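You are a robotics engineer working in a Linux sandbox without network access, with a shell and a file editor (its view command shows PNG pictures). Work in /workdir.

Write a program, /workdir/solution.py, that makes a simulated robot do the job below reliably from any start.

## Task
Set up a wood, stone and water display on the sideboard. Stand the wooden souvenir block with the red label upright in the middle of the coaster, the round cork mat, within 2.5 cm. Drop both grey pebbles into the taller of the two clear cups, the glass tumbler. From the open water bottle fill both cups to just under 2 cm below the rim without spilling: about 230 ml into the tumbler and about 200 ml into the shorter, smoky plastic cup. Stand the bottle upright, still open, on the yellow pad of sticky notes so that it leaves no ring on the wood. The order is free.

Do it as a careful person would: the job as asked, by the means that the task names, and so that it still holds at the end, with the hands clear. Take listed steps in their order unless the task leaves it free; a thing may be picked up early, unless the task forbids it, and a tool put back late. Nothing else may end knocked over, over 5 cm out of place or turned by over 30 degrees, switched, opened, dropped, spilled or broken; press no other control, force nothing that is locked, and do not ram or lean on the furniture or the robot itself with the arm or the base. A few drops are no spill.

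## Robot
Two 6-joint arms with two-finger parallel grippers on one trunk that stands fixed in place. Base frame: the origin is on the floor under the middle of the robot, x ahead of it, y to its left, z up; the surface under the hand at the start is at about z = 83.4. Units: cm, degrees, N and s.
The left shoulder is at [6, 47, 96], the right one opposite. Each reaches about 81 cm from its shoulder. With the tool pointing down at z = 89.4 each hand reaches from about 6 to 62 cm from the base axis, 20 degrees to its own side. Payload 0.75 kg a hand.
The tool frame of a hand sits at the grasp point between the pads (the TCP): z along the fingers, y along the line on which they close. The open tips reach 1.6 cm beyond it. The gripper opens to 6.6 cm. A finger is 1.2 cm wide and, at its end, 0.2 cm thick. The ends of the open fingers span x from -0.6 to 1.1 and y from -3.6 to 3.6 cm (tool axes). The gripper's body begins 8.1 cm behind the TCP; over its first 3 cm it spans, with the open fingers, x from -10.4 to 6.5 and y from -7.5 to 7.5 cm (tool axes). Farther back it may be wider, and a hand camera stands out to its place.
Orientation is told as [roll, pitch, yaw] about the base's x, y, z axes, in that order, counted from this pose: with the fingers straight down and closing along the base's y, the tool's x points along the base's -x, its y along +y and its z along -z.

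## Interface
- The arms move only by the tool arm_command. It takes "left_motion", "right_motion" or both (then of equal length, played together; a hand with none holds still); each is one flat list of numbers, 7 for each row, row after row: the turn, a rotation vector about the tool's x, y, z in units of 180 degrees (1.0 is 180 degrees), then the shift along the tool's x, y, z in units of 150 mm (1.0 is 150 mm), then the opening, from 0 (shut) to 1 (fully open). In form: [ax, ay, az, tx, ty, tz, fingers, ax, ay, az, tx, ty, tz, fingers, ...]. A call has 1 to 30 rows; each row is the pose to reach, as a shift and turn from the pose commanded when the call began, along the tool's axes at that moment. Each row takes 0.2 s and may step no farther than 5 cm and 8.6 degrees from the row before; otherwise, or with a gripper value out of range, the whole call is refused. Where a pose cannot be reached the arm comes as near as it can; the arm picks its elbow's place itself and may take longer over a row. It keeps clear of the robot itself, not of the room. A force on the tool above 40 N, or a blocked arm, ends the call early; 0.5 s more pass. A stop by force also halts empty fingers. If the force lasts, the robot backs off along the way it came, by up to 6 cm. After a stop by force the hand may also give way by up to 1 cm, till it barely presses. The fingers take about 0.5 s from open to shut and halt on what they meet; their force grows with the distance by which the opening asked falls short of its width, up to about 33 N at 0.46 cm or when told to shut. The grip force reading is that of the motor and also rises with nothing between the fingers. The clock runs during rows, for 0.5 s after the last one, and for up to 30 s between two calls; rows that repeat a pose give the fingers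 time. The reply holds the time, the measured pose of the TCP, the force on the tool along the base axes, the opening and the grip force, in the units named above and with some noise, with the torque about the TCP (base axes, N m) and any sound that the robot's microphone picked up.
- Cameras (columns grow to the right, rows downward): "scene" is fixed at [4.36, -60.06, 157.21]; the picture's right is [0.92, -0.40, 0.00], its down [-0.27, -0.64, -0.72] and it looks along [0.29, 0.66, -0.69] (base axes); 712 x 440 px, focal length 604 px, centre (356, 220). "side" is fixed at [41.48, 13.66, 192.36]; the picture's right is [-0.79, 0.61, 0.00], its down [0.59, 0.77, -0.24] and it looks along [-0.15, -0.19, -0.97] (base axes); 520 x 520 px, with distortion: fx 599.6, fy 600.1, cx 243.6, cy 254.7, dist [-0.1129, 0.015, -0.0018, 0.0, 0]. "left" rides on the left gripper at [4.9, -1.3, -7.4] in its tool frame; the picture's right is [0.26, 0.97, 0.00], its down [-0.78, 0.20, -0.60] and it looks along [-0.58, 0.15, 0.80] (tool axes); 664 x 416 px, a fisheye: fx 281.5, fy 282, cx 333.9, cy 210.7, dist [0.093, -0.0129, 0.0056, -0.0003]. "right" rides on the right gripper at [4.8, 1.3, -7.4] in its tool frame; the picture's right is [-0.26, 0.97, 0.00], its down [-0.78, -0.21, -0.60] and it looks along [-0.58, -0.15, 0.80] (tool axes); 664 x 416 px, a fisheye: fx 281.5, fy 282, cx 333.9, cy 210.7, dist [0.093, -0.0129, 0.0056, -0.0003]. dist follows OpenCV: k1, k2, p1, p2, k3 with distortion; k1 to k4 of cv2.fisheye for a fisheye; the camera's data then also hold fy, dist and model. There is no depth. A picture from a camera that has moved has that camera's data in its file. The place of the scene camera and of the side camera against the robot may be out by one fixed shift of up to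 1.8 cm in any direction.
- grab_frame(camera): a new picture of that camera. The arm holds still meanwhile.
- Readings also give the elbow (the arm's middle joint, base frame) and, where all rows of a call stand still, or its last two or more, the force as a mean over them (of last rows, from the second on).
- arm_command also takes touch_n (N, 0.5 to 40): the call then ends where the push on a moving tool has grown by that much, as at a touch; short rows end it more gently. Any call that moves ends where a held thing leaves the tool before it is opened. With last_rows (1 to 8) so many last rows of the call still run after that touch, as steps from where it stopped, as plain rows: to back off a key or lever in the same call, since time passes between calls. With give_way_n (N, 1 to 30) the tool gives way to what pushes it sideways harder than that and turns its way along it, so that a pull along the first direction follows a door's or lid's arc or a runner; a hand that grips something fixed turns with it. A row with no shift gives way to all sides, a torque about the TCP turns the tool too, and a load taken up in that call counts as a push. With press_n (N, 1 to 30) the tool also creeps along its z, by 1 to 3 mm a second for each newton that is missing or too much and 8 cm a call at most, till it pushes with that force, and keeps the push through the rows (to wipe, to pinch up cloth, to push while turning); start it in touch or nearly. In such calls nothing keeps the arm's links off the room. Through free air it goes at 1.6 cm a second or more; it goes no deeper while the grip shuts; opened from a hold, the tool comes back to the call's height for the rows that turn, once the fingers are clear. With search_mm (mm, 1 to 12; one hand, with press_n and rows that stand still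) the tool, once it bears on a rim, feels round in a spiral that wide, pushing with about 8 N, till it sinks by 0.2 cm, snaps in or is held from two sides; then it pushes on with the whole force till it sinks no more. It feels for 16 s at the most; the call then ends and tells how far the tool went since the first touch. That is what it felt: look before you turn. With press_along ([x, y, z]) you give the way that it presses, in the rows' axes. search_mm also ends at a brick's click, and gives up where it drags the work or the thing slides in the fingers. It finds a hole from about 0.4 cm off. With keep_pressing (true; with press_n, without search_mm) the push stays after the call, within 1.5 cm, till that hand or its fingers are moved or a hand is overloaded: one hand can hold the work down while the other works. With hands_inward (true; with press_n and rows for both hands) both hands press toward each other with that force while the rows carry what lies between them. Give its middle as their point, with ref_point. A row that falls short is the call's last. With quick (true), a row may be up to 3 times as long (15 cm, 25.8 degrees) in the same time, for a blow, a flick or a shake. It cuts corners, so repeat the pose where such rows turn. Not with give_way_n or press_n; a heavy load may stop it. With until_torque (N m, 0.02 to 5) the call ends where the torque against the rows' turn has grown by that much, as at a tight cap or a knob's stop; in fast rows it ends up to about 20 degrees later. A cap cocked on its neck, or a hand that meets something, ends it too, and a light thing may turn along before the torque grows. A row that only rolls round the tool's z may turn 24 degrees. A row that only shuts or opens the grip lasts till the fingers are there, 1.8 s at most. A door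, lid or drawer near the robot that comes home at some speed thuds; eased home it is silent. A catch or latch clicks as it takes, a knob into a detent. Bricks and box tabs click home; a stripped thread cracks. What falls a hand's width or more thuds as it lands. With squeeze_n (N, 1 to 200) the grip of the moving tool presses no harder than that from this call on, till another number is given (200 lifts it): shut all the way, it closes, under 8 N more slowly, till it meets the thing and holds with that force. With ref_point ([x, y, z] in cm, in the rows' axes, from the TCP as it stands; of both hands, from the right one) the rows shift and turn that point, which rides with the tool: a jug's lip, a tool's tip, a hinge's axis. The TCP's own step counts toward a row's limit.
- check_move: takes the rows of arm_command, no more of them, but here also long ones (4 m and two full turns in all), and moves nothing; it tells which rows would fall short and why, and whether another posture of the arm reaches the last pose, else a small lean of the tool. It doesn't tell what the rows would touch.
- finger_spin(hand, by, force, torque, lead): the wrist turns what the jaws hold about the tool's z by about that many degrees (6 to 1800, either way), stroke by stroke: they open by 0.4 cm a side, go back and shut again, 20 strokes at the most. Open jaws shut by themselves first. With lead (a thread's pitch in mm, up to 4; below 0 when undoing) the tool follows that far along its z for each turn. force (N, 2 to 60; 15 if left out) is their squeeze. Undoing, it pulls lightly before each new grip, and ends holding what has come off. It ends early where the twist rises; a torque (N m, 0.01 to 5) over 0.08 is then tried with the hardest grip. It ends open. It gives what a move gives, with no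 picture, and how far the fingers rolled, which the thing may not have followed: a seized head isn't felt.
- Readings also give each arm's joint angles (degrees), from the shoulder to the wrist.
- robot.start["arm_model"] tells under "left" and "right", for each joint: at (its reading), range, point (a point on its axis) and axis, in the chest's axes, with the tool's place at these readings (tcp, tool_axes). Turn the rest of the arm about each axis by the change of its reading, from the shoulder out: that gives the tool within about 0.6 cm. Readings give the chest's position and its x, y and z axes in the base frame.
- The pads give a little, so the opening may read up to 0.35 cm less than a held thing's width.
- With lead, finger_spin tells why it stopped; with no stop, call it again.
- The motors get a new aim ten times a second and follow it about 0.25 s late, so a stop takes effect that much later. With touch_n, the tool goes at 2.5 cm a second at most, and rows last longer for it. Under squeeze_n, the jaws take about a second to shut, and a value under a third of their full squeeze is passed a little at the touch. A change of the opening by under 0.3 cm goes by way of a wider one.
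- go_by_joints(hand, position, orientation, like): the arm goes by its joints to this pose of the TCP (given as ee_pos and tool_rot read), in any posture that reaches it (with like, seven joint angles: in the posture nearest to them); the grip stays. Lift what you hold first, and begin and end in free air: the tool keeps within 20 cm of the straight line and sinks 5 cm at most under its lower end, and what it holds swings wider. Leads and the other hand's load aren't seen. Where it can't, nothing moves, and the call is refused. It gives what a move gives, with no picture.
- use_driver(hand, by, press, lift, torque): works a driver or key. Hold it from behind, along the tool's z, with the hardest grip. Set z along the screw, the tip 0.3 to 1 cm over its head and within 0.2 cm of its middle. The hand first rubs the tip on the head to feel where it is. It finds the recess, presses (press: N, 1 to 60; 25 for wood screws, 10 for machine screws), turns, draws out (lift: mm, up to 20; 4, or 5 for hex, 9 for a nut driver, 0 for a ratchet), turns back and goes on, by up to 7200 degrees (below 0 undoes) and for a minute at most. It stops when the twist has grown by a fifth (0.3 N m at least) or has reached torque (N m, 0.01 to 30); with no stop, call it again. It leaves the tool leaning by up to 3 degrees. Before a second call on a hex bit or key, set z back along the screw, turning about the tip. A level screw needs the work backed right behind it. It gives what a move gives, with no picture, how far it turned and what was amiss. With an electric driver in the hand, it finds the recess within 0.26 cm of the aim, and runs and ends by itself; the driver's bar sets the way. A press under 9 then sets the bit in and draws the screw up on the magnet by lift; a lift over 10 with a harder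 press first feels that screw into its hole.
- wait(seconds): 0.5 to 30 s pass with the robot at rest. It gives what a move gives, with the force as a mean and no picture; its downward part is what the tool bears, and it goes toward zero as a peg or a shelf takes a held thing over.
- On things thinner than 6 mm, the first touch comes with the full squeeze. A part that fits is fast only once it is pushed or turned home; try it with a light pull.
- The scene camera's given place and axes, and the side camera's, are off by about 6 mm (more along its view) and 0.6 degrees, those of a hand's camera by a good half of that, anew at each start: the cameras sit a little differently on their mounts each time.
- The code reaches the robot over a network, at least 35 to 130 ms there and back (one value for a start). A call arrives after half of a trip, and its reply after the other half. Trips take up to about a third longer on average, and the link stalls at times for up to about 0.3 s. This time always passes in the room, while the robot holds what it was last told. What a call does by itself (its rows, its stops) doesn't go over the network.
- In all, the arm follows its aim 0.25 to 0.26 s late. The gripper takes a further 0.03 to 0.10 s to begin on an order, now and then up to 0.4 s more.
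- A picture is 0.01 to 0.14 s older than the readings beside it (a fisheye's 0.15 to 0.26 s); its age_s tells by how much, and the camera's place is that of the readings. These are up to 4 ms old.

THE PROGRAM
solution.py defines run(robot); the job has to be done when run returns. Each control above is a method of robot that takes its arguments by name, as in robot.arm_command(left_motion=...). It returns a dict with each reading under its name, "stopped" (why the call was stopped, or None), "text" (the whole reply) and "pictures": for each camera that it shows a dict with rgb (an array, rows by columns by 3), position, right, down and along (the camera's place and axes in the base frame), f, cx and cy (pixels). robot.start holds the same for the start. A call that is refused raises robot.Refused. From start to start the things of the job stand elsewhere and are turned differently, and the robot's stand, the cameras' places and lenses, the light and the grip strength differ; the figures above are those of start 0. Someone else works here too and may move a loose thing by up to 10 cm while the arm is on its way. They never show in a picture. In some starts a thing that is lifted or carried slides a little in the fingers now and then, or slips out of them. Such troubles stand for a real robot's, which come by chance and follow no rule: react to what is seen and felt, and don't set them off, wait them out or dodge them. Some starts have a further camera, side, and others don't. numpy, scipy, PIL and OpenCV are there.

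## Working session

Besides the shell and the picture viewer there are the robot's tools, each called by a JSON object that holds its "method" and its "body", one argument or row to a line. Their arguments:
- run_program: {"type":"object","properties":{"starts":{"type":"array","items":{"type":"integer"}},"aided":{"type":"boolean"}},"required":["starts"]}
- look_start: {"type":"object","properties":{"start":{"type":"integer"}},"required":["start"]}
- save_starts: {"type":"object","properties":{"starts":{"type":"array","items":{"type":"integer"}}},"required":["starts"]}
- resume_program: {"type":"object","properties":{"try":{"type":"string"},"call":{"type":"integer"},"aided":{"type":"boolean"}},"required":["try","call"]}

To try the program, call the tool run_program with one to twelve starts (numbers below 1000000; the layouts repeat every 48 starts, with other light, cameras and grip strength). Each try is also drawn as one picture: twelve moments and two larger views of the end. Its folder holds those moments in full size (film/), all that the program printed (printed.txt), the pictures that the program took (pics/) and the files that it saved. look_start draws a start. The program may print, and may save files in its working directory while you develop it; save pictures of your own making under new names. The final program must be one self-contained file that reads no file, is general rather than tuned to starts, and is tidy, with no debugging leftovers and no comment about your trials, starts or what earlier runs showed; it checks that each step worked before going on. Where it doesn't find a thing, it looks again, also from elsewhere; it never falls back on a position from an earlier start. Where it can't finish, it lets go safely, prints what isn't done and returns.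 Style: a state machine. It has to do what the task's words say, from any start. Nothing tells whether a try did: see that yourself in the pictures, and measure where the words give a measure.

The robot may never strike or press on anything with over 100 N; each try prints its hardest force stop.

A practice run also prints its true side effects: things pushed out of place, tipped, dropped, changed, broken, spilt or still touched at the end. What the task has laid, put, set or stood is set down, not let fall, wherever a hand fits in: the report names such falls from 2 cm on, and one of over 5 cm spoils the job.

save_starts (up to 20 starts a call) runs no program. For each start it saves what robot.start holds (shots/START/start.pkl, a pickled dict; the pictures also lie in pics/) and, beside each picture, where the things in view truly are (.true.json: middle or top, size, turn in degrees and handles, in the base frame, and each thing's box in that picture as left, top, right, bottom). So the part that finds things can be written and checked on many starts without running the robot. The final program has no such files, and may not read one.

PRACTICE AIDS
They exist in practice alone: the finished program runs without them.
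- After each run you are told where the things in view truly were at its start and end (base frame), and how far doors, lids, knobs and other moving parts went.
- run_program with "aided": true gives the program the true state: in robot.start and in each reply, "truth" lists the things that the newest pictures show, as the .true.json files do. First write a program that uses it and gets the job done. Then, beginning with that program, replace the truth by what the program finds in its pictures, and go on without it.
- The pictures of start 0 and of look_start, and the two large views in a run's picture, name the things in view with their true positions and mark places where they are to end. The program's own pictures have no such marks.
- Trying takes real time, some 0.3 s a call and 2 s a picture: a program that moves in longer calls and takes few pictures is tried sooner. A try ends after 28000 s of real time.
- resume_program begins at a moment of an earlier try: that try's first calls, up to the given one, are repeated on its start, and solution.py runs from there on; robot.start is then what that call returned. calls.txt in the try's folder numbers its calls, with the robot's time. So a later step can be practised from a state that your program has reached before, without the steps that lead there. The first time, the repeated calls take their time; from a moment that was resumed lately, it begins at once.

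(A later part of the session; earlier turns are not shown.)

```bash
cd /workdir; cat src/70_choose.py src/50_plan.py
```

```text
# ---------------------------------------------------------------- choosing poses

GRASP_HEIGHT, CONE_HEIGHT = 10.0, 16.8
STAND_OFF, HOVER, PEBBLE_OPENING = 8.0, 3.5, 4.6
POUR_TILTS = np.array([45.0, 60.0, 70.0, 80.0, 90.0, 102.0])
BLOCK_ANCHOR = np.array([0.0, -0.4, 0.0])
RIMS = {"tumbler": TUMBLER_RIM, "cup": CUP_RIM}
STAND_YAWS = np.arange(-60, 121, 5.0)


def turning(heading, other):
    """What it costs to swing the hand round the bottle from one heading to another."""
    return (((heading - other + 180) % 360 - 180) / 50) ** 2


class Choice:
    """The cheapest of some candidates, each a row of tool poses, with the values that describe it."""

    def __init__(self, body, obstacles, places, axes, liking, values, bends=(1, -1), near=None):
        rated = [rate(body, obstacles, places, axes, bend) for bend in bends]
        self.costs = np.array([costs for _, costs in rated]) + liking
        if near is not None:
            self.costs += np.array([0.25 * np.linalg.norm(joints[:, 0] - near, axis=1) for joints, _ in rated])
        which, index = np.unravel_index(np.argmin(self.costs), self.costs.shape)
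        self.cost, self.values = float(self.costs[which, index]), values[index]
        self.joints, self.places = rated[which][0][index], places[index]
        self.axes = np.broadcast_to(axes, places.shape + (3,))[index]
        self.headings = np.degrees(np.arctan2(axes[:, 0, 1, 2], axes[:, 0, 0, 2]))

    def costs_from(self, headings):
        """What the choice would cost a hand that comes from each of these headings."""
        return (self.costs.min(0) + turning(self.headings, headings[:, None])).min(1)

    @property
    def has_room(self):
        return self.cost < 100

    def or_trouble(self, what):
        if not self.has_room:
            raise Trouble(f"no room to {what}")
        return self


def backed_off(places, axes, *backs):
    """Rows of places that lie so far back along the tool."""
    return places[..., None, :] - np.array(backs)[:, None] * axes[..., None, :, 2]


def viewpoint(hand, name, places, balls, dips, ranges, avoid=(), vague=None):
    """A pose from which a hand's camera has a free sight of a thing, far from the places to avoid."""
    centre = on_table(places[name]) + SHAPES[kind_of(name)].middle
    values = grid(np.arange(-150, 151, 7.5), dips, ranges)
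    axes = tool_axes(values[:, 0], values[:, 1])
    tcp = centre - axes @ hand.mount.place - values[:, 2:] * (axes @ hand.mount.rays(hand.mount.centre - [0, 95]))
    eyes = tcp + axes @ hand.mount.place
    heights = np.maximum((centre[2] - TABLE) * np.array([0.35, 1.0, 1.5]), 1.0)
    marks = on_table(places[name]) + np.vstack([dots(FOOTPRINTS[kind_of(name)], height, 6) for height in heights])
    share = np.linspace(0.12, 0.95, 16)[:, None, None, None]
    others = Obstacles({other: pose for other, pose in places.items() if other != name}, balls)
    hidden = np.clip(0.5 - others.distance(marks + (eyes[:, None] - marks) * share).min(0), 0, 1).mean(1)
    liking = 22 * hidden + 0.12 * (values[:, 2] - ranges[0]) + 0.06 * np.abs(values[:, 1] - dips[0])
    for eye in avoid:
        liking += 6 * np.exp(-(np.linalg.norm(eyes - eye, axis=1) / 12) ** 2)
    return Choice(Body(hand.side, FULL_OPENING), Obstacles(places, balls + [0, 0, 0, 3.0], vague), tcp[:, None],
                  axes[:, None], liking, values, near=hand.joints)


def block_grasps(pose):
    """Tool poses across the block's base or its headstock, with the width that the fingers meet and a cost."""
    grasps = [((0, y, 2.5), dip, 0, 5.0, 0.3 * y + 0.02 * abs(dip - 55)) for y in (1.0, 2.5) for dip in (35, 45, 55, 65)]
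    grasps += [((0, HEADSTOCK_Y, 11.0), dip, roll, 1.0, 3.0) for dip in range(30, 151, 15) for roll in (0, 180)]
    spots, dips, rolls, widths, liking = (np.array(column, float) for column in zip(*grasps))
    spin = about(2, pose[2])
    return on_table(pose) + spots @ spin.T, spin @ tool_axes(-90.0, dips, rolls), widths, liking


def block_set_down(hand, grip, spot, yaw, obstacles, bends):
    """How to turn the block so that the hand can stand it on a spot and leave."""
    yaws = yaw + np.radians(np.arange(-90, 91, 15.0))
    spins = about(2, yaws)
    axes = spins @ grip[1].T
    tcp = spot - spins @ BLOCK_ANCHOR - axes @ grip[0]
    body = Body(hand.side, FULL_OPENING, placed_balls("block", *grip))
    places = np.concatenate([tcp[:, None], backed_off(tcp + UP, axes, STAND_OFF)], 1)
    return Choice(body, obstacles, places, axes[:, None], 1.2 * np.abs(yaws - yaw), yaws, bends)


def block_pick(hand, pose, spot, obstacles):
    """The grasp that suits both the block's place and the spot where it is to stand."""
    places, axes, _, liking = block_grasps(pose)
    corners = on_table(pose) + border(level_corners(2.5, 5, 4)) @ about(2, pose[2]).T
    past_fingers = finger_mask(hand.mount, FULL_OPENING, 4)
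    liking += [10 * (1 - sample(past_fingers, hand.mount.carried(tcp - STAND_OFF * tool[:, 2], tool).pixels(corners)).mean())
               for tcp, tool in zip(places, axes)]
    choices = []
    for bend in (1, -1):
        later = [block_set_down(hand, (tool.T @ (on_table(pose) - tcp), tool.T @ about(2, pose[2])), spot, pose[2],
                                obstacles, (bend,)).cost for tcp, tool in zip(places, axes)]
        rows = np.concatenate([backed_off(places, axes, STAND_OFF, STAND_OFF / 2, 0), places[:, None] + HOVER * UP], 1)
        choices.append(Choice(Body(hand.side, FULL_OPENING), obstacles, rows, axes[:, None], liking + later,
                              np.arange(len(places)), (bend,), hand.joints))
    return min(choices, key=lambda choice: choice.cost)


def pebble_way(origin, axes):
    """Tool places from standing off, down to where the fingertips flank a pebble, and up again with it."""
    tcp = origin - axes @ [0.45, 0, 1.6] + 0.3 * np.linalg.norm(axes[..., :2, 2], axis=-1, keepdims=True) * UP
    return backed_off(tcp, axes, STAND_OFF, 2.5, 0, 0, 0) + np.array([0, 1.0, 1.2, 0, HOVER])[:, None] * UP


def pebble_pick(hand, pose, obstacles):
    """How to grasp a pebble, best across its narrow way."""
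    values = grid(np.arange(-180, 180, 7.5), [90.0, 80.0, 70.0, 60.0, 50.0, 42.0], [0.0, 180.0])
    axes = tool_axes(*values.T)
    liking = 0.05 * (90 - values[:, 1]) + (values[:, 2] > 0) + 2.5 * np.sin(np.radians(values[:, 0]) - pose[2]) ** 2
    return Choice(Body(hand.side, PEBBLE_OPENING), obstacles, pebble_way(on_table(pose), axes), axes[:, None], liking,
                  values, near=hand.joints)


def pebble_drop(hand, pose, obstacles):
    values = grid(np.arange(-180, 180, 15.0), [90.0, 80.0, 70.0], [0.0, 180.0])
    axes = tool_axes(*values.T)
    tcp = on_table(pose, TUMBLER_RIM[0] - 0.8) - axes @ [0.45, 0, 0]
    return Choice(Body(hand.side, 3.0), obstacles, backed_off(tcp, axes, STAND_OFF, STAND_OFF / 2, 0), axes[:, None],
                  0.05 * (90 - values[:, 1]), values, (hand.bend,), hand.joints)


def bottle_grip(dip):
    """How the bottle is meant to sit in the fingers."""
    axes = tool_axes(0.0, dip).T
    return axes @ (-GRASP_HEIGHT * UP), axes


def bottle_stand(grip, spot, obstacles, bend, liking=0.0):
    """Tool poses at a bottle that stands on a spot: round its body, round its cone, and standing off."""
    yaws = np.radians(STAND_YAWS)
    axes = about(2, yaws) @ grip[1].T
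    tcp = spot - axes @ grip[0]
    cone = tcp + (CONE_HEIGHT - GRASP_HEIGHT) * UP
    back = cone - STAND_OFF * unit(axes[:, :, 2] * [1, 1, 0])
    return Choice(Body("right", FULL_OPENING), obstacles, np.stack([tcp, cone, back], 1), axes[:, None], liking, yaws, (bend,))


def pouring_poses(grip, name, pose, values, tilts):
    """Tool poses that hold the bottle's lip over a cup. Values: the way of the pour, the hand's turn, extra height."""
    way, swivel, extra = (values[..., k, None] for k in range(3))
    tilt, way = np.radians(tilts), np.radians(way)
    toward = np.stack([np.cos(way), np.sin(way), 0 * way], -1)
    tipping = np.cross(UP, toward) * tilt[:, None]
    bottle = turn(tipping.reshape(-1, 3)).reshape(tipping.shape + (3,)) @ about(2, way + np.radians(swivel))
    height = extra + np.maximum(RIMS[name][0] + 3.2 + 3.8 * np.maximum(np.cos(tilt), 0),
                                BOTTLE_HEIGHT * np.cos(tilt) + 3.2 * np.sin(tilt) + 2.2)
    throw = 1.55 + 0.15 * extra + MOUTH_RADIUS * np.cos(tilt)
    mouth = on_table(pose) + height[..., None] * UP - toward * throw[..., None]
    axes = bottle @ grip[1].T
    return mouth - BOTTLE_HEIGHT * bottle[..., 2] - axes @ grip[0], axes


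def pour_choice(grip, name, pose, obstacles, bend, avoid=(), heading=None):
    """From where to pour into a cup. The bottle is tipped mostly by rolling the hand, which the pads hold best."""
    values = grid(np.arange(-180, 180, 7.5), [-115, -102, -90, -78, -65, -52, 52, 65, 78, 90, 102], [0.0, 1.2, 2.5, 4.0])
    places, axes = pouring_poses(grip, name, pose, values, POUR_TILTS)
    body = Body("right", 6.0, placed_balls("bottle", *grip))
    liking = 0.25 * values[:, 2] ** 2 + ((np.abs(values[:, 1]) - 90) / 22) ** 2
    if heading is not None:
        liking += turning(values[:, 0] + values[:, 1], heading)
    for way in avoid:
        liking += 200 * (np.abs((values[:, 0] - way + 180) % 360 - 180) < 20)
    return Choice(body, obstacles, places, axes, liking, values, (bend,))
# ---------------------------------------------------------------- obstacles and routes

class Trouble(Exception):
    """A step did not work as it should."""


def prism(x=0.0, y=0.0, half_x=0.0, half_y=0.0, radius=0.0, top=0.0, bottom=-99.0):
    """An upright solid over a rectangle that is widened by a radius."""
    return [x, y, half_x, half_y, radius, bottom, top]


SOLIDS = {
    "coaster": [prism(radius=5.0, top=COASTER_HEIGHT)],
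    "pad": [prism(half_x=3.8, half_y=3.8, top=PAD_HEIGHT)],
    "lid": [prism(radius=1.6, top=1.3)],
    "pebble": [prism(radius=1.3, top=PEBBLE_HEIGHT)],
    "block": [prism(half_x=2.5, half_y=5.0, top=4.0), prism(y=0.9, half_y=2.0, radius=0.5, bottom=4.0, top=8.6),
              prism(y=HEADSTOCK_Y, half_y=2.3, radius=0.6, bottom=4.0, top=12.5)],
    "tumbler": [prism(radius=4.0, top=TUMBLER_RIM[0])],
    "cup": [prism(radius=3.8, top=CUP_RIM[0])],
    "bottle": [prism(radius=3.2, top=15.0), prism(radius=2.6, bottom=10.0, top=17.5),
               prism(radius=1.8, bottom=10.0, top=BOTTLE_HEIGHT)],
    "trophy": [prism(radius=3.0, top=3.5), prism(radius=2.0, top=19.4)],
    # The chest, its knobs, the lens and the body of the camera on it, and the room of the ship beside it.
    "chest": [prism(half_x=6.9, half_y=11.2, top=12.6), prism(x=-7.4, half_y=3.0, radius=1.1, top=10.0),
              prism(x=-4.0, y=-5.4, half_x=3.9, half_y=3.6, top=20.0),
              prism(x=0.5, y=-4.4, half_x=3.5, half_y=6.5, top=22.7),
              prism(y=26.0, half_x=7.0, half_y=12.0, top=41.0), prism(y=48.0, half_x=12.6, half_y=24.0, top=41.0)],
    # The wall behind the sideboard's back edge, and the picture that hangs on it.
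    "wall": [prism(x=51.0, half_x=50.0, half_y=200.0, top=200.0),
             prism(x=47.0, half_x=50.0, half_y=200.0, bottom=32.0, top=200.0)],
    "lamp": [prism(x=4.0, half_x=7.0, radius=1.5, top=200.0)],
}

# Balls (x, y, z, radius in tool axes) that fill a held thing, in its own frame.
BOTTLE_BALLS = np.array([(0, 0, 3.2, 3.2), (0, 0, 6.5, 3.3), (0, 0, 10, 3.3), (0, 0, 13.2, 3.2), (0, 0, 16.2, 2.3),
                         (0, 0, 18.3, 1.6), (0, 0, 20.1, 1.6)] + [(*p[:2], 1.0, 1.0) for p in dots(2.3, 0, 8)])
BLOCK_BALLS = np.array([(x, y, z, 1.1) for x in (-1.6, 1.6) for y in (-4.1, 0, 4.1) for z in (1.1, 3.0)]
                       + [(0, HEADSTOCK_Y + y, 10.5, 2.0) for y in (-1.3, 1.3)] + [(0, 0.9, 6.3, 2.4)])
NO_BALLS = np.zeros((0, 4))
LOAD_BALLS = {"bottle": BOTTLE_BALLS, "block": BLOCK_BALLS}


def placed_balls(name, origin, axes):
    balls = LOAD_BALLS.get(name, NO_BALLS)
    return np.c_[origin + balls[:, :3] @ axes.T, balls[:, 3]]


def gripper_balls(side, opening):
    """Balls in tool axes that fill a hand: the two fingertips first."""
    fingers = [(x, way * (opening / 2 + y), z, r) for x, y, z, r in
               ((0.45, 0.2, 1.0, 0.7), (0.3, 0.6, -0.8, 1.1), (0, 1.2, -3.0, 1.7), (0, 1.5, -5.6, 2.4)) for way in (-1, 1)]
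    rail = [(x, y, -9.1, 1.7) for x in (-1.3, 1.3) for y in (-6.0, -3.0, 0, 3.0, 6.0)]
    lens = 1.3 if side == "right" else -1.3
    rest = [(-8.7, 0, -11.5, 3.0), (-4.5, 0, -11.5, 2.5), (4.7, lens, -8.8, 2.2),
            (0, 0, -13.0, 3.6), (0, 0, -16.5, 3.6), (0, 0, -WRIST_TO_TCP, 4.0)]
    return np.array(fingers + rail + rest)


class Body:
    """An arm with its hand and load as balls. Fingertips and load may come down to the sideboard."""

    def __init__(self, side, opening, load=NO_BALLS):
        hand = gripper_balls(side, opening)
        self.side, self.balls = side, np.vstack([hand, load])
        self.shares = np.linspace(0.15, 1, 7)[:, None]
        self.radii = np.r_[self.balls[:, 3], np.linspace(3.8, 5.5, 7), [5.0] * 3]
        self.leeway = np.zeros(len(self.radii))
        self.leeway[:4], self.leeway[len(hand):len(self.balls)] = 3.0, 1.0

    def centres(self, joints):
        tcp, axes, elbow = forward(self.side, joints)
        hand = tcp[..., None, :] + self.balls[:, :3] @ np.swapaxes(axes, -1, -2)
        wrist, elbow = (tcp - WRIST_TO_TCP * axes[..., 2])[..., None, :], elbow[..., None, :]
        upper = elbow + (SHOULDERS[self.side] - elbow) * np.array([[0.25], [0.5], [0.75]])
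        return np.concatenate([hand, wrist + (elbow - wrist) * self.shares, upper], -2)

    def room(self, joints):
        """The balls that the arm fills at one posture or at several."""
        centres = self.centres(joints)
        return np.c_[centres.reshape(-1, 3), np.resize(self.radii, centres.shape[:-1]).ravel()]


class Obstacles:
    """The known things as solids, and balls that stand for the other arm. A vague thing may be anywhere near."""

    def __init__(self, places, balls=NO_BALLS, vague=None):
        self.solids, self.balls = [], balls
        self.front = places["wall"][0] - TABLE_DEPTH if "wall" in places else 0.0
        for name, (x, y, yaw) in places.items():
            cos, sin = np.cos(yaw), np.sin(yaw)
            for dx, dy, half_x, half_y, radius, bottom, top in SOLIDS[kind_of(name)]:
                self.solids.append((x + cos * dx - sin * dy, y + sin * dx + cos * dy, cos, sin, half_x, half_y,
                                    radius + 10.0 * (name == vague), bottom, top))

    def distance(self, points):
        x, y, z = np.moveaxis(np.asarray(points - TABLE * UP, np.float32), -1, 0).copy()
        nearest = np.full(x.shape, 99.0, np.float32)
        for cx, cy, cos, sin, half_x, half_y, radius, bottom, top in np.array(self.solids, np.float32):
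            u = np.abs((x - cx) * cos + (y - cy) * sin) - half_x
            v = np.abs((y - cy) * cos - (x - cx) * sin) - half_y
            flat = np.hypot(np.maximum(u, 0), np.maximum(v, 0)) + np.minimum(np.maximum(u, v), 0) - radius
            upright = np.maximum(z - top, bottom - z)
            nearest = np.minimum(nearest, np.hypot(np.maximum(flat, 0), np.maximum(upright, 0))
                                 + np.minimum(np.maximum(flat, upright), 0))
        for bx, by, bz, radius in np.array(self.balls - [0, 0, TABLE, 0], np.float32):
            nearest = np.minimum(nearest, np.sqrt((x - bx) ** 2 + (y - by) ** 2 + (z - bz) ** 2) - radius)
        return nearest

    def gap(self, body, joints):
        """How far an arm stays from everything."""
        centres = body.centres(joints)
        return (np.minimum(self.distance(centres), centres[..., 2] - TABLE + body.leeway) - body.radii).min(-1)

    def exposure(self, points):
        """How bad it would be to lose a thing at these points: worse high up and past the sideboard's front edge."""
        return 0.05 * np.maximum(points[..., 2] - TABLE - 12, 0) + 0.3 * np.clip(self.front + 4 - points[..., 0], 0, 8)


def kind_of(name):
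    return name.split()[0]


def strain(gap, spare, wanted=3.0):
    """What a pose costs by being near to things or to the arm's limits; over 100 where it will not do."""
    return (np.maximum(wanted - gap, 0) ** 2 + 30 * np.maximum(0.8 - gap, 0) + 100 * (gap < 0.1)
            + np.maximum(14 - spare, 0) ** 2 / 25 + 1000 * (spare < 2))


def jumps(joints):
    """Whether a joint would have to swing round between poses that follow each other."""
    return (np.abs(np.diff(joints, axis=-2)) > 1.3).any((-1, -2))


def rate(body, obstacles, places, axes, bend):
    """Joint angles and cost of candidates, each a row of tool poses."""
    joints, spare = inverse(body.side, places, np.broadcast_to(axes, places.shape + (3,)), bend)
    costs = np.full(len(joints), 2000.0)
    fine = (spare.min(1) >= 2) & ~jumps(joints)
    if fine.any():
        each = strain(obstacles.gap(body, joints[fine]), spare[fine])
        costs[fine] = 0.7 * each.max(1) + 0.3 * each.mean(1)
    return joints, costs


class Route:
    """Finds a short and clear way between two states, which solve turns into joint angles and spare degrees."""

    def __init__(self, body, obstacles, ends, solve, jitter, laden):
        self.body, self.obstacles, self.ends, self.solve = body, obstacles, np.array(ends), solve
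        self.jitter, self.laden, self.wanted_gap = jitter, laden, 3.5 if laden else 5.0
        joints, spare = solve(self.ends)
        self.least_gap, self.least_spare = min(*obstacles.gap(body, joints), 0.8) - 0.25, min(*spare, 1.0) - 1

    def judge(self, corners, steps):
        """Cost, joint angles and gaps of ways through rows of corners. A way that will not do costs infinitely."""
        share = (np.arange(steps) / steps)[:, None]
        legs = corners[:, :-1, None] + np.diff(corners, axis=1)[:, :, None] * share
        joints, spare = self.solve(np.concatenate([legs.reshape(len(legs), -1, legs.shape[-1]), corners[:, -1:]], 1))
        tcp, gap = forward(self.body.side, joints)[0], self.obstacles.gap(self.body, joints)
        length = np.linalg.norm(np.diff(tcp, axis=1), axis=2) + 8 * np.linalg.norm(np.diff(joints, axis=1), axis=2)
        toll = 0.3 * np.minimum(strain(gap, spare, self.wanted_gap), 200) + self.laden * self.obstacles.exposure(tcp)
        fine = (gap.min(1) >= self.least_gap) & (spare.min(1) >= self.least_spare) & ~jumps(joints)
        return np.where(fine, (length * (1 + (toll[:, 1:] + toll[:, :-1]) / 2)).sum(1), np.inf), joints, gap

    def rough(self, scale):
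        """The corners of the cheapest way through a net of random states, if there is one."""
        start, goal = self.ends
        draws = start + (goal - start) * (CHANCE.uniform(size=(600, 1)) + CHANCE.normal(0, 0.12, (600, len(start))))
        draws += CHANCE.normal(size=draws.shape) * self.jitter * scale
        joints, spare = self.solve(draws)
        nodes = np.vstack([self.ends, draws[(spare > 4) & (self.obstacles.gap(self.body, joints) > 1.5)][:44]])
        pairs = np.array(list(itertools.combinations(range(len(nodes)), 2)))
        costs = np.zeros((len(nodes), len(nodes)))
        costs[tuple(pairs.T)] = self.judge(nodes[pairs], 12)[0] + 3
        previous, way = dijkstra(costs, directed=False, indices=1, return_predecessors=True)[1], [0]
        while way[-1] > 1 or len(way) == 1:
            way.append(previous[way[-1]])
        return nodes[way] if way[-1] == 1 else None

    def polished(self, corners):
        while len(corners) < 4:
            corners = np.insert(corners, 1, corners[:2].mean(0), axis=0)
        for scale in (0.6, 0.4, 0.25, 0.15):
            draws = CHANCE.normal(size=(90, *corners.shape)) + CHANCE.normal(size=(90, 1, corners.shape[1]))
            draws[0] = draws[:, 0] = draws[:, -1] = 0
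            ways = corners + 0.7 * scale * draws * self.jitter
            corners = ways[np.argmin(self.judge(ways, 12)[0])]
        return corners

    def path(self):
        cost, joints, gap = self.judge(self.ends[None], 90)
        if cost[0] < np.inf and gap.min() >= self.wanted_gap and not self.laden:
            return joints[0]
        for scale in (1.0, 1.8, 1.4, 2.6, 2.0):
            corners = self.rough(scale)
            if corners is not None:
                cost, joints, _ = self.judge(self.polished(corners)[None], 30)
                if cost[0] < np.inf:
                    return joints[0]
        raise Trouble(f"no clear way for the {self.body.side} arm")
```

```bash
cd /workdir; ls runs; cat runs/019_start140/dev.txt | cut -c1-200 | head -120; cat dev/wrap.py | head -120
```

```text
004_start2
005_start2
006_start2
007_start100
007_start101
007_start102
007_start103
008_start101
008_start2
009_start101
009_start2
010_start101
010_start2
011_start104
011_start105
011_start106
011_start107
012_start108
012_start109
012_start110
012_start111
012_start112
012_start113
012_start114
012_start115
013_start116
013_start117
013_start118
013_start119
013_start120
013_start121
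013_start122
013_start123
013_start124
013_start125
013_start126
013_start127
014_start119
015_start128
015_start129
015_start130
015_start131
015_start132
015_start133
015_start134
015_start135
016_start128
016_start129
016_start130
017_start128
017_start131
017_start132
017_start133
017_start134
017_start135
017_start136
017_start137
018_start132
019_start131
019_start132
019_start136
019_start138
019_start139
019_start140
019_start141
019_start147
  0   0.0 == survey None
 33  29.7     wall 0.61@[ 63.5 -25. ] coaster 0.84[ 0.7 -0.1] block 0.70[ 0.4 -0.2] trophy 0.46[ 0.2 -0.4] chest 0.68[ 0.6 -0.3] bottle 0.71[ 0.2 -0.4] tumbler 0.59[ 0.3 -0.2] cup 0.5
 33  29.7    9[ 0.5 -0.5] pad 0.79[ 0.1 -0.6] lid 0.66[ 0.2 -0.7] pebble 1 0.66[-0.  -0.4] pebble 2 0.65[ 0.1 -0.4] lamp 0.50@[ 54.5 -57.5]
 33  29.7    offsets [array([ 1.3,  0.5,  0.2, -3.4, -2.1, -0. ]), array([-0.7, -0.1, -0.2,  0.5, -0.1, -2.4])]
 33  29.7 == pick_block block
 33  29.7    choice grasp the block cost 5.7 22 q [27. 16. 92. 48. 59. 96.]
 36  58.0    spot block v12 right range 28 scores [0.6  0.59 0.51 0.47 0.43] err [ 0.41  0.15 -0.43] yaw -0 tilt 0.2
 40  62.1    spot block v13 right range 24 scores [0.46 0.46 0.46 0.57 0.58] err [ 0.48  0.09 -0.3 ] yaw -1 tilt 0.4
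 43  67.2    grasp right err [ 0.11  0.03 -0.12] 0.2deg F [-8. -7.  1.] w 0.93
 46  70.6 == place_block block
 49  77.4    choice watch the coaster cost 1.0 [-22.5  52.   26. ] q [ 69. -23. 142. -42.  42.  74.]
 52  82.1    spot coaster v14 left range 26 scores [0.68 0.73 0.55 0.73 0.66] err [-0.32 -0.02  0.11] yaw -0 tilt 0.5
 52  82.1    held v14 [0.11 0.07 0.13 0.14 0.07] change [0. 0. 0.] [0. 0. 0.] tilt 0.4 w 0.92 true tilt 0 centre err [ 0.72  0.05 -0.4 ]
 68  95.6    touch_down right err [ 0.11 -0.06 -0.21] 0.3deg F [ -8. -16.  -2.] w 0.93 above [ 0.11 -0.06 -0.5 ]
 69  97.7    release right err [ 0.03 -0.01 -0.14] 0.3deg F [ 6. 11.  4.] w 6.58
 70 100.1 == check_stand block
 70 100.1    choice look for the block cost 0.3 [-15.  70.  30.] q [ 60. -17. 109. -15.  74.  48.]
 73 102.6    TRUTH MOVED wooden souvenir block [35.2, 19.0, 94.4] -> [35.3, 18.9, 90.3] tilt 0
 73 102.6    choice look for the block cost 1.4 [75. 60. 30.] q [ 62.  28.  57.   7.  65. -14.]
 77 111.6    refind block [15, 16]  0.56[36.2 20.  -0.2] 0.56[36.3 20.  -0.2]; 0.57[36.2 19.8 -0.2] 0.57[36.2 19.9 -0.2]; -> [36.2  19.76 -0.22] truth [35.53 19.77 84.  ]
 77 111.6    spot coaster v15 left range 34 scores [0.55 0.55 0.55 0.55 0.55] err [ 0.24 -0.09 -0.04] yaw -0 tilt 0.3
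 77 111.6 == pick_pebble pebble 1
 77 111.6    choice grasp the pebble cost 5.6 [15. 42.  0.] q [ 56. -21. 160.  93. -29. -64.]
 84 123.6    TRUTH MOVED tumbler [35.3, -19.9, 88.0] -> [37.1, -14.8, 88.0] tilt 0
 84 123.6    spot pebble 1 v17 right range 18 scores [0.7  0.66 0.69 0.67 0.59] err [ 0.48 -0.08  0.16] yaw 149 tilt 0.1
 88 127.1    spot pebble 1 v18 right range 13 scores [0.69 0.66 0.51 0.69 0.61] err [ 0.07 -0.18  0.28] yaw 150 tilt 0.2
 98 135.7    touch_down right err [0.28 0.24 0.24] 1.3deg F [ 1.  2. -1.] w 4.57 above [ 0.28  0.24 -0.08]
100 138.0    grasp right err [0.31 0.09 0.23] 1.0deg F [-2.  3.  3.] w 2.06
101 139.6 == drop_pebble pebble 1
101 139.6    choice reach into the tumbler cost 1.6 [-30.  70.   0.] q [ 55.   6.  98. 159. -76. -90.]
104 144.5    spot tumbler v19 right range 23 scores [0.22 0.22 0.26 0.27 0.19] NONE
104 144.5 !! Trouble: the tumbler is not where it was.
104 144.5 == recover pebble 1
105 146.3    choice look for the tumbler cost 0.1 [-15.  70.  30.] q [ 69.  -2.  91. 160. -89. -96.]
106 146.3    TEXT stopped in row 4 (right hand): the held thing left the tool; the commanded pose is now the measured one ['heard: thud', 'stopped in row 4 (right hand): the held thing left the tool; 
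106 148.3 !! Trouble: the right arm stopped: stopped in row 4 (right hand): the held thing left the tool; the commanded pose is now the measured one.
106 148.3 == recover pebble 1
107 149.4    release right err [0. 0. 0.] 0.0deg F [0. 2. 1.] w 3.13
109 151.6    choice look for the pebble 1 cost 0.1 [-7.5 70.  30. ] q [ 88.  -2. 101. 160. -83. -82.]
112 153.7    TRUTH MOVED pebble3.0 [33.5, -19.7, 97.6] -> [16.6, -30.0, 0.6] tilt 0
112 153.7    choice look for the pebble 1 cost 1.0 [105.  70.  30.] q [ 31. -17. 117.  20.  75. -78.]
117 162.5    refind pebble 1 [20, 21] ; -> [ 25.12 -15.77   2.01] truth [ 16.6 -30.    0. ]
117 162.5    choice look for the pebble 1 cost 0.7 [-97.5  70.   30. ] q [ 66.  30.  56.  11.  77. -33.]
120 168.9    refind pebble 1 [20, 21, 22] ; -> [ 25.12 -15.77   2.01] truth [ 16.6 -30.    0. ]
120 168.9    choice look for the pebble 1 cost 1.9 [150.  70.  30.] q [  32.    9.   88.   18.   93. -119.]
123 172.2    refind pebble 1 [20, 21, 22, 23]  0.41[ 29.9 -35.3   0.5]; -> [ 29.92 -35.27   0.52] truth [ 16.6 -30.    0. ]
123 172.2 == pick_pebble pebble 1
123 172.2    choice grasp the pebble cost 2.1 [45. 70.  0.] q [ 16. -28. 146.  13.  46. -37.]
128 184.7    spot pebble 1 v24 right range 18 scores [0.24 0.22 0.29 0.11 0.01] NONE
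128 184.7 !! Trouble: the pebble 1 is not where it was.
128 184.7 == recover pebble 1
130 188.8    choice look for the pebble 1 cost 0.1 [45. 70. 30.] q [ -1. -51. 137.  15.  80. -47.]
133 190.7    choice look for the pebble 1 cost 0.6 [120.  70.  30.] q [  -8.   -6.  106.   16.   93. -129.]
136 195.5    refind pebble 1 [25, 26]  0.40[ 40.9 -40.8   2.1]; -> [ 40.87 -40.82   2.09] truth [ 42.4 -20.2  83.4]
136 195.5 == pick_pebble pebble 1
136 195.5    choice grasp the pebble cost 7.9 [97.5 42.   0. ] q [ -22.   22.  105.   41.   84. -135.]
140 200.7    spot pebble 1 v27 right range 17 scores [0.26 0.23 0.26 0.3  0.36] NONE
140 200.7 !! Trouble: the pebble 1 is not where it was.
140 200.7 == recover pebble 1
142 205.5    choice look for the pebble 1 cost 0.2 [82.5 70.  30. ] q [ -20.   -4.  104.   20.   85. -105.]
145 208.8    choice look for the pebble 1 cost 1.3 [30. 70. 30.] q [ -6. -32. 128.  12.  68. -39.]
148 212.9    refind pebble 1 [28, 29] ; -> [ 40.87 -40.82   2.09] truth [ 42.4 -20.2  83.4]
148 212.9    choice look for the pebble 1 cost 1.9 [150.  80.  30.] q [  -1.   16.   72.    5.  100. -150.]
151 219.6    refind pebble 1 [28, 29, 30] ; -> [ 40.87 -40.82   2.09] truth [ 42.4 -20.2  83.4]
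151 219.6    choice look for the pebble 1 cost 3.1 [52.5 70.  49. ] q [-46. -24.  93.  21. 112. -91.]
154 225.7    refind pebble 1 [28, 29, 30, 31] ; -> [ 40.87 -40.82   2.09] truth [ 42.4 -20.2  83.4]
154 225.7    choice look for the pebble 1 cost 3.2 [97.5 40.  30. ] q [ -36.   29.   84.   35.  103. -137.]
157 230.4    refind pebble 1 [28, 29, 30, 31, 32] ; -> [ 40.87 -40.82   2.09] truth [ 42.4 -20.2  83.4]
157 230.4    choice watch the tumbler cost 0.4 [150.  85.  20.] q [  37.   10.   87.    5.   85. -114.]
160 236.3    spot tumbler v33 right range 25 scores [ 0.08 -0.05 -0.04  0.05  0.1 ] NONE
160 236.3    inside v33 0
160 236.3 !! Trouble: the pebble 1 is not to be seen.
160 236.3 == recover pebble 1
161 237.9 == pick_pebble pebble 2
161 237.9    choice grasp the pebble cost 3.6 [150.  70.   0.] q [  26.   31.   72.   16.   88. -127.]
165 242.0    spot pebble 2 v34 right range 17 scores [0.65 0.6  0.75 0.6  0.55] err [ 0.03 -0.15 -0.17] yaw 121 tilt 0.1
170 246.3    spot pebble 2 v35 right range 12 scores [0.55 0.74 0.64 0.52 0.59] err [ 0.02 -0.16 -0.13] yaw 123 tilt 0.1
182 256.3    touch_down right err [-0.08  0.1   0.06] 0.5deg F [-11.  -5.   6.] w 4.68 above [-0.08  0.1   0.32]
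186 260.4    grasp right err [-0.17  0.   -0.49] 0.4deg F [-13.  -7.   1.] w 1.87
187 261.9 == drop_pebble pebble 2
187 261.9    choice reach into the tumbler cost 0.2 [-15.  90. 180.] q [  43.    8.   92.   -0.   80. -122.]
190 266.0    spot tumbler v36 right range 23 scores [ 0.09 -0.    0.04  0.16  0.13] NONE
190 266.0 !! Trouble: the tumbler is not where it was.
190 266.0 == recover pebble 2
191 267.7    choice look for the tumbler cost 0.2 [127.5  70.   30. ] q [  17.   11.   75.   19.  101. -108.]
194 271.2    choice look for the tumbler cost 0.7 [45. 70. 30.] q [ 43. -26. 114.   1.  72.  -2.]
197 276.2    refind tumbler [37, 38]  0.31[ 34.4 -19.4   0. ]; -> [ 34.4 -19.4   0. ] truth [ 37.1 -14.8  83.4]
197 276.2 == drop_pebble pebble 2
197 276.2    choice reach into the tumbler cost 0.2 [-135.   90.  180.] q [44.  9. 91. -0. 80. -1.]
200 280.5    spot tumbler v39 right range 24 scores [0.23 0.05 0.22 0.2  0.17] NONE
200 280.5 !! Trouble: the tumbler is not where it was.
200 280.5 == recover pebble 2
201 282.3    choice look for the tumbler cost 0.2 [45. 70. 30.] q [ 46. -27. 115.  -1.  72.   2.]
204 284.7    choice look for the tumbler cost 0.6 [-45.  70.  30.] q [ 68.  17.  66. -19. 104. 110.]
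207 289.9    refind tumbler [40, 41]  0.37[ 37.3 -15.2   0. ]; -> [ 37.25 -15.2    0.  ] truth [ 37.1 -14.8  83.4]
207 289.9 == drop_pebble pebble 2
207 289.9    choice reach into the tumbler cost 0.2 [-60.  90.   0.] q [ 45.  17.  79.  -0.  84. 105.]
210 293.9    spot tumbler v42 right range 23 scores [0.31 0.48 0.38 0.46 0.5 ] err [ 0.5  -0.39 -0.02] yaw -0 tilt 0.1
213 296.8    spot tumbler v43 right range 19 scores [0.44 0.6  0.67 0.21 0.2 ] err [ 0.45 -0.47 -0.03] yaw -0 tilt 0.3
215 300.7    release right err [-0.06 -0.   -0.16] 0.6deg F [-2. -2. -2.] w 2.87
216 302.9 == check_pebble pebble 2
218 303.6    TRUTH MOVED pebble2.0 [36.9, -14.8, 94.1] -> [35.8, -13.3, 85.3] tilt 166
218 303.6    spot tumbler v44 right range 22 scores [0.64 0.31 0.56 0.3  0.36] err [ 0.49 -0.32  0.01] yaw -0 tilt 0.4
218 303.6    inside v44 1
218 303.6 == pick_bottle tumbler
218 303.6    choice grasp the bottle cost 0.6 -0.26 q [  43.    0.  149. -107.   57.  149.]
222 310.8    spot bottle v45 right range 22 scores [0.53 0.53 0.63 0.63 0.61] err [-0.22 -0.33  0.18] yaw -0 tilt 0.2
226 314.1    spot bottle v46 right range 20 scores [0.54 0.65 0.64 0.49 0.52] err [-0.12 -0.33  0.23] yaw -0 tilt 0.2
229 317.1    spot bottle v47 right range 18 scores [0.56 0.42 0.5  0.52 0.39] err [ 0.02 -0.4   0.24] yaw -0 tilt 0.3
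238 327.7    grasp right err [0.06 0.11 0.03] 0.5deg F [1. 5. 1.] w 5.92
240 330.8 == aim_bottle tumbler
242 331.6    held v48 [0.62 0.58 0.51 0.65 0.56] change [ 0.61 -0.03 -0.  ] [-0.  -1.5 -0. ] tilt 1.1 w 5.91 true tilt 0 centre err [ 0.32 -0.38  0.23]
242 331.6    choice pour into the tumbler cost 0.9 [ 82.5 -78.    1.2] q [ 65.   3. 132. -80.  66.  83.]
242 331.6    choice watch the tumbler cost 0.5 [-97.5  52.   22. ] q [ 50.  39.  53.  30.  64. -55.]
245 339.5    spot tumbler v49 left range 26 scores [0.61 0.59 0.45 0.59 0.58] err [ 0.3  -0.11 -0.11] yaw 0 tilt 0.5
249 346.8    held v50 [0.65 0.65 0.65 0.57 0.6 ] change [0.03 0.04 0.  ] [ 0.1 -0.3 -0. ] tilt 44.5 w 5.92 true tilt 44 centre err [ 0.43 -0.21  0.14]
249 346.8    choice watch the tumbler cost 0.5 [-97.5  52.   22. ] q [ 50.  39.  53.  30.  64. -55.]
251 348.1    spot tumbler v51 left range 25 scores [0.62 0.61 0.4  0.61 0.61] err [ 0.29 -0.12 -0.14] yaw 0 tilt 0.5
251 348.1 == pour tumbler
265 358.6    level v52 tilt 73.6 73 peak 2.05 (0.41) est 2.07+-0.19 bias 0.3 ease 26 content 456 prior 1.93 


# ======== DEV WRAPPER (not part of the final program)
import pickle, time, traceback
np.set_printoptions(precision=2, suppress=True, linewidth=200)
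LOG = dict(views=[], events=[], moves=[])
DEV = dict(state=None, truth=None, job=None, calls=0, last={})
TRUE_NAMES = {'block': 'wooden souvenir block', 'bottle': 'water bottle', 'cup': 'clear pen cup', 'pad': 'sticky notes', 'trophy': 'brass trophy', 'chest': 'keepsake chest'}
def _out(*a):
    with open('dev.txt', 'a') as f: print('%3d %5.1f' % (DEV['calls'], max(h.time for h in DEV['job'].hands) if DEV['job'] else 0), *a, file=f)
def _true(name, near):
    c = [t for t in DEV['truth'] or [] if t['name'] == TRUE_NAMES.get(name, kind_of(name)) and 'centre' in t]
    if not c: return None
    t = min(c, key=lambda t: flat_distance(t['centre'], near)); p = np.array(t['centre'][:2] + [t['foot_top_z'][0]], float)
    if name == 'block': p += about(2, np.radians(t['yaw'] + 90)) @ [0, .9, 0]
    return p, t
class _Robot:
    def __init__(s, r): s.r = r; s.start = r.start; s.Refused = r.Refused; DEV['truth'] = r.start.get('truth')
    def __getattr__(s, n):
        def call(**k):
            rep = getattr(s.r, n)(**k); DEV['calls'] += 1
            if n == 'grab_frame':
                DEV['truth'] = rep.get('truth'); DEV['pic'] = DEV.get('pic', -1) + 1
                for t in DEV['truth'] or []:
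                    if 'size' in t and 'centre' in t:
                        key = t['name'] + str(round(max(t['size'][:2]), 0) if t['name'] == 'pebble' else ''); old = DEV['last'].get(key)
                        held = any(h.load and TRUE_NAMES.get(h.load, kind_of(h.load)) == t['name'] for h in DEV['job'].hands)
                        if old and not held and np.linalg.norm(np.subtract(old, t['centre'])) > .25: _out('   TRUTH MOVED', key, old, '->', t['centre'], 'tilt', t['tilt'])
                        DEV['last'][key] = t['centre']
            else:
                extra = [l for l in rep['text'].split('\n') if l.strip() and not l.startswith(('left_', 'right_', 'chest', 't:', 'right joints', 'left joints'))]
                if extra or rep['stopped']: _out('   TEXT', rep['stopped'], extra)
            return rep
        return call
def _wrap(cls, name, after=None, before=None):
    f = getattr(cls, name)
    def g(*a, **k):
        if before: before(*a, **k)
        r = f(*a, **k)
        if after: after(r, *a, **k)
        return r
    g.__name__ = name; setattr(cls, name, g)
def _state(n):
    def b(job): DEV['state'] = n; DEV['job'] = job; _out('==', n, job.task)
    _wrap(Job, n, before=b)
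for _n in 'survey recover pick_block place_block pick_pebble drop_pebble check_pebble pick_bottle aim_bottle pour check_level place_bottle check_stand put_back finish'.split():
    if hasattr(Job, _n): _state(_n)
def _view(v, hand, pic):
    job = DEV['job']; v.number = len(LOG['views']); DEV['views'] = DEV.get('views', []) + [v] if DEV['state'] == 'survey' else DEV.get('views', [])
    LOG['views'].append(dict(side=v.side, joints=v.joints, mount=dict(v.mount.__dict__), width=hand.width, offsets=hand.offsets.copy(), pic=DEV.get('pic', -1), state=DEV['state'], task=job.task,
        truth=DEV['truth'], places={k: p.copy() for k, p in job.scene.places.items()}, t=max(h.time for h in job.hands), call=DEV['calls'], loads={h.side: (h.load, h.grip, h.joints) for h in job.hands}))
_wrap(Hand, 'view_of', _view)
def _survey(r, S, views):
    DEV.pop('found')
    for v in views: LOG['views'][v.number].update(place=v.camera.place, axes=v.camera.axes)
    o = ''
    for n, p in S.places.items():
        t = [e for w in LOG['views'] for e in w['truth'] or []]; keep = DEV['truth']; DEV['truth'] = t; t = _true(n, p); DEV['truth'] = keep
        o += ' %s %.2f%s' % (n, SHAPES[kind_of(n)].likeness(views, p[None], .16)[0], (p[:2] - t[0][:2]).round(1) if t else '@%s' % p[:2].round(1))
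    _out('  ', o[:170]); _out('  ', o[170:]); _out('   offsets', [np.degrees(h.offsets).round(1) for h in DEV['job'].hands])
_wrap(Scene, 'survey', _survey)
_wrap(Scene, 'candidates', lambda r, *a, **k: DEV.update(found=(DEV.get('found', '') if DEV['state'] != 'survey' else '') + ''.join(' %.2f%s' % (s, p.round(1)) for s, p in r[:3]) + ';'))
def _spot(r, S, name, view):
    t = _true(name, S.places[name]); LOG['events'].append(dict(kind='spot', name=name, view=view.number, result=r))
    _out('   spot', name, 'v%d' % view.number, view.side, 'range %.0f' % np.linalg.norm(view.camera.place - on_table(S.places[name])), 'scores', np.array(DEV['scores'][-5:]),
         *(('err', r[0] - t[0]) if r and t else ('at', r[0], 'by', r[0] - S.frame(name)[0]) if r else ('NONE',)), *(('yaw %.0f tilt %.1f' % (heading_of(r[1][:, 0]), tilt_of(r[1])),) if r else ()))
_wrap(Shape, 'likeness', lambda r, *a, **k: DEV.update(scores=DEV.get('scores', [])[-4:] + [r[0]]) if len(r) == 1 else None)
def _refind(r, S, name, views, reach, *a, **k):
    t = _true(name, S.places[name]); _out('   refind', name, [v.number for v in views], DEV.pop('found'), '->', S.places[name], 'truth', t and t[0])
_wrap(Scene, 'refind', _refind)
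_wrap(Scene, 'spot', _spot)
def _cmd(hand, *a, **k): pass
_command = Hand.command
def command(hand, aims, **k):
    try: return _command(hand, aims, **k)
    finally: LOG['moves'].append(dict(side=hand.side, call=DEV['calls'], t=hand.time, state=DEV['state'], aim=hand.aim.copy(), readings=hand.readings.copy(), target=hand.target.copy(), offsets=hand.offsets.copy(), width=hand.width, force=hand.force, rows=len(aims)))
Hand.command = command
def _err(hand): return 'err %s %.1fdeg F %s w %.2f' % (hand.pose[0] - hand.goal[0], np.degrees(np.linalg.norm(turn_of(hand.pose[1] @ hand.goal[1].T))), hand.force.round(0), hand.width)
for _n in ('touch_down', 'grasp', 'release'):
    _wrap(Hand, _n, lambda r, hand, *a, _n=_n, **k: _out('  ', _n, hand.side, _err(hand), *(('above %s' % (hand.pose[0] - a[0]),) if _n == 'touch_down' else ())))
def _held(r, hand, view):
    g, s = DEV['grip'], hand.grip; o, ax = hand.held_pose(); t = _true(hand.load, o); mid = o + ax @ ([0, 0, 10.65] if hand.load == 'bottle' else [0, -.9, 6.25])
    LOG['events'].append(dict(kind='held', name=hand.load, view=view.number, grip=g, seen=s, frame=(o, ax)))
    _out('   held v%d' % view.number, np.array(DEV['scores'][-5:]), 'change', g[1].T @ (s[0] - g[0]), np.degrees(turn_of(g[1].T @ s[1])).round(1), 'tilt %.1f' % tilt_of(ax), 'w %.2f' % hand.width, *(('true tilt', t[1]['tilt'], 'centre err', mid - t[1]['centre']) if t else ()))
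_wrap(Hand, 'check_grip', _held, lambda hand, view: DEV.update(grip=hand.grip))
_wrap(Scene, 'pebbles_inside', lambda r, S, view: _out('   inside v%d' % view.number, r))
def _gauge(r, G, name, view, origin, axes): LOG['events'].append(dict(kind='gauge', name=name, view=view.number, origin=origin, axes=axes))
_wrap(Gauge, '__init__', _gauge)
def _weigh(r, W, name, levels, scores, calm):
    h = DEV['job'].right; t = _true('bottle', h.pose[0])
    _out('   level v%d' % (len(LOG['views']) - 1), 'tilt %.1f' % tilt_of(h.held_pose()[1]), t[1]['tilt'] if t else '', 'peak %.2f (%.2f)' % (levels[np.argmax(scores)], scores.max()), 'est %.2f+-%.2f' % (level_of(name, np.median(W.poured[name])), level_of(name, W.poured[name]).std()), 'bias %.1f ease %.0f content %.0f' % (W.bias.mean(), W.ease.mean(), W.content.mean()), 'prior %.2f' % DEV['prior'], 'calm' if calm else '')
    LOG['events'].append(dict(kind='weigh', name=name, view=len(LOG['views']) - 1))
_wrap(Water, 'weigh', _weigh, lambda W, name, *a, **k: DEV.update(prior=level_of(name, np.median(W.poured[name]))))
_wrap(Water, 'run', lambda r, W, name, *a: LOG['events'].append(dict(kind='run', name=name, args=a, t=DEV['job'].right.time)))
_or = Choice.or_trouble
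def or_trouble(c, what): _out('   choice', what, 'cost %.1f' % c.cost, np.round(c.values, 2), 'q', np.degrees(c.joints[0]).round(0)); return _or(c, what)
Choice.or_trouble = or_trouble
_print = print
def print(*a, **k):
    _print(*a, **k)
    if 'file' not in k: _out('!!', *a)
def run(robot):
    t0 = time.time()
    try: Job(_Robot(robot)).run()
    except Exception: print(traceback.format_exc())
    finally:
        pickle.dump(LOG, open('log.pkl', 'wb')); _out('real %.0f s, cpu %.0f s, pictures %d' % (time.time() - t0, time.process_time(), len(LOG['views'])))
```

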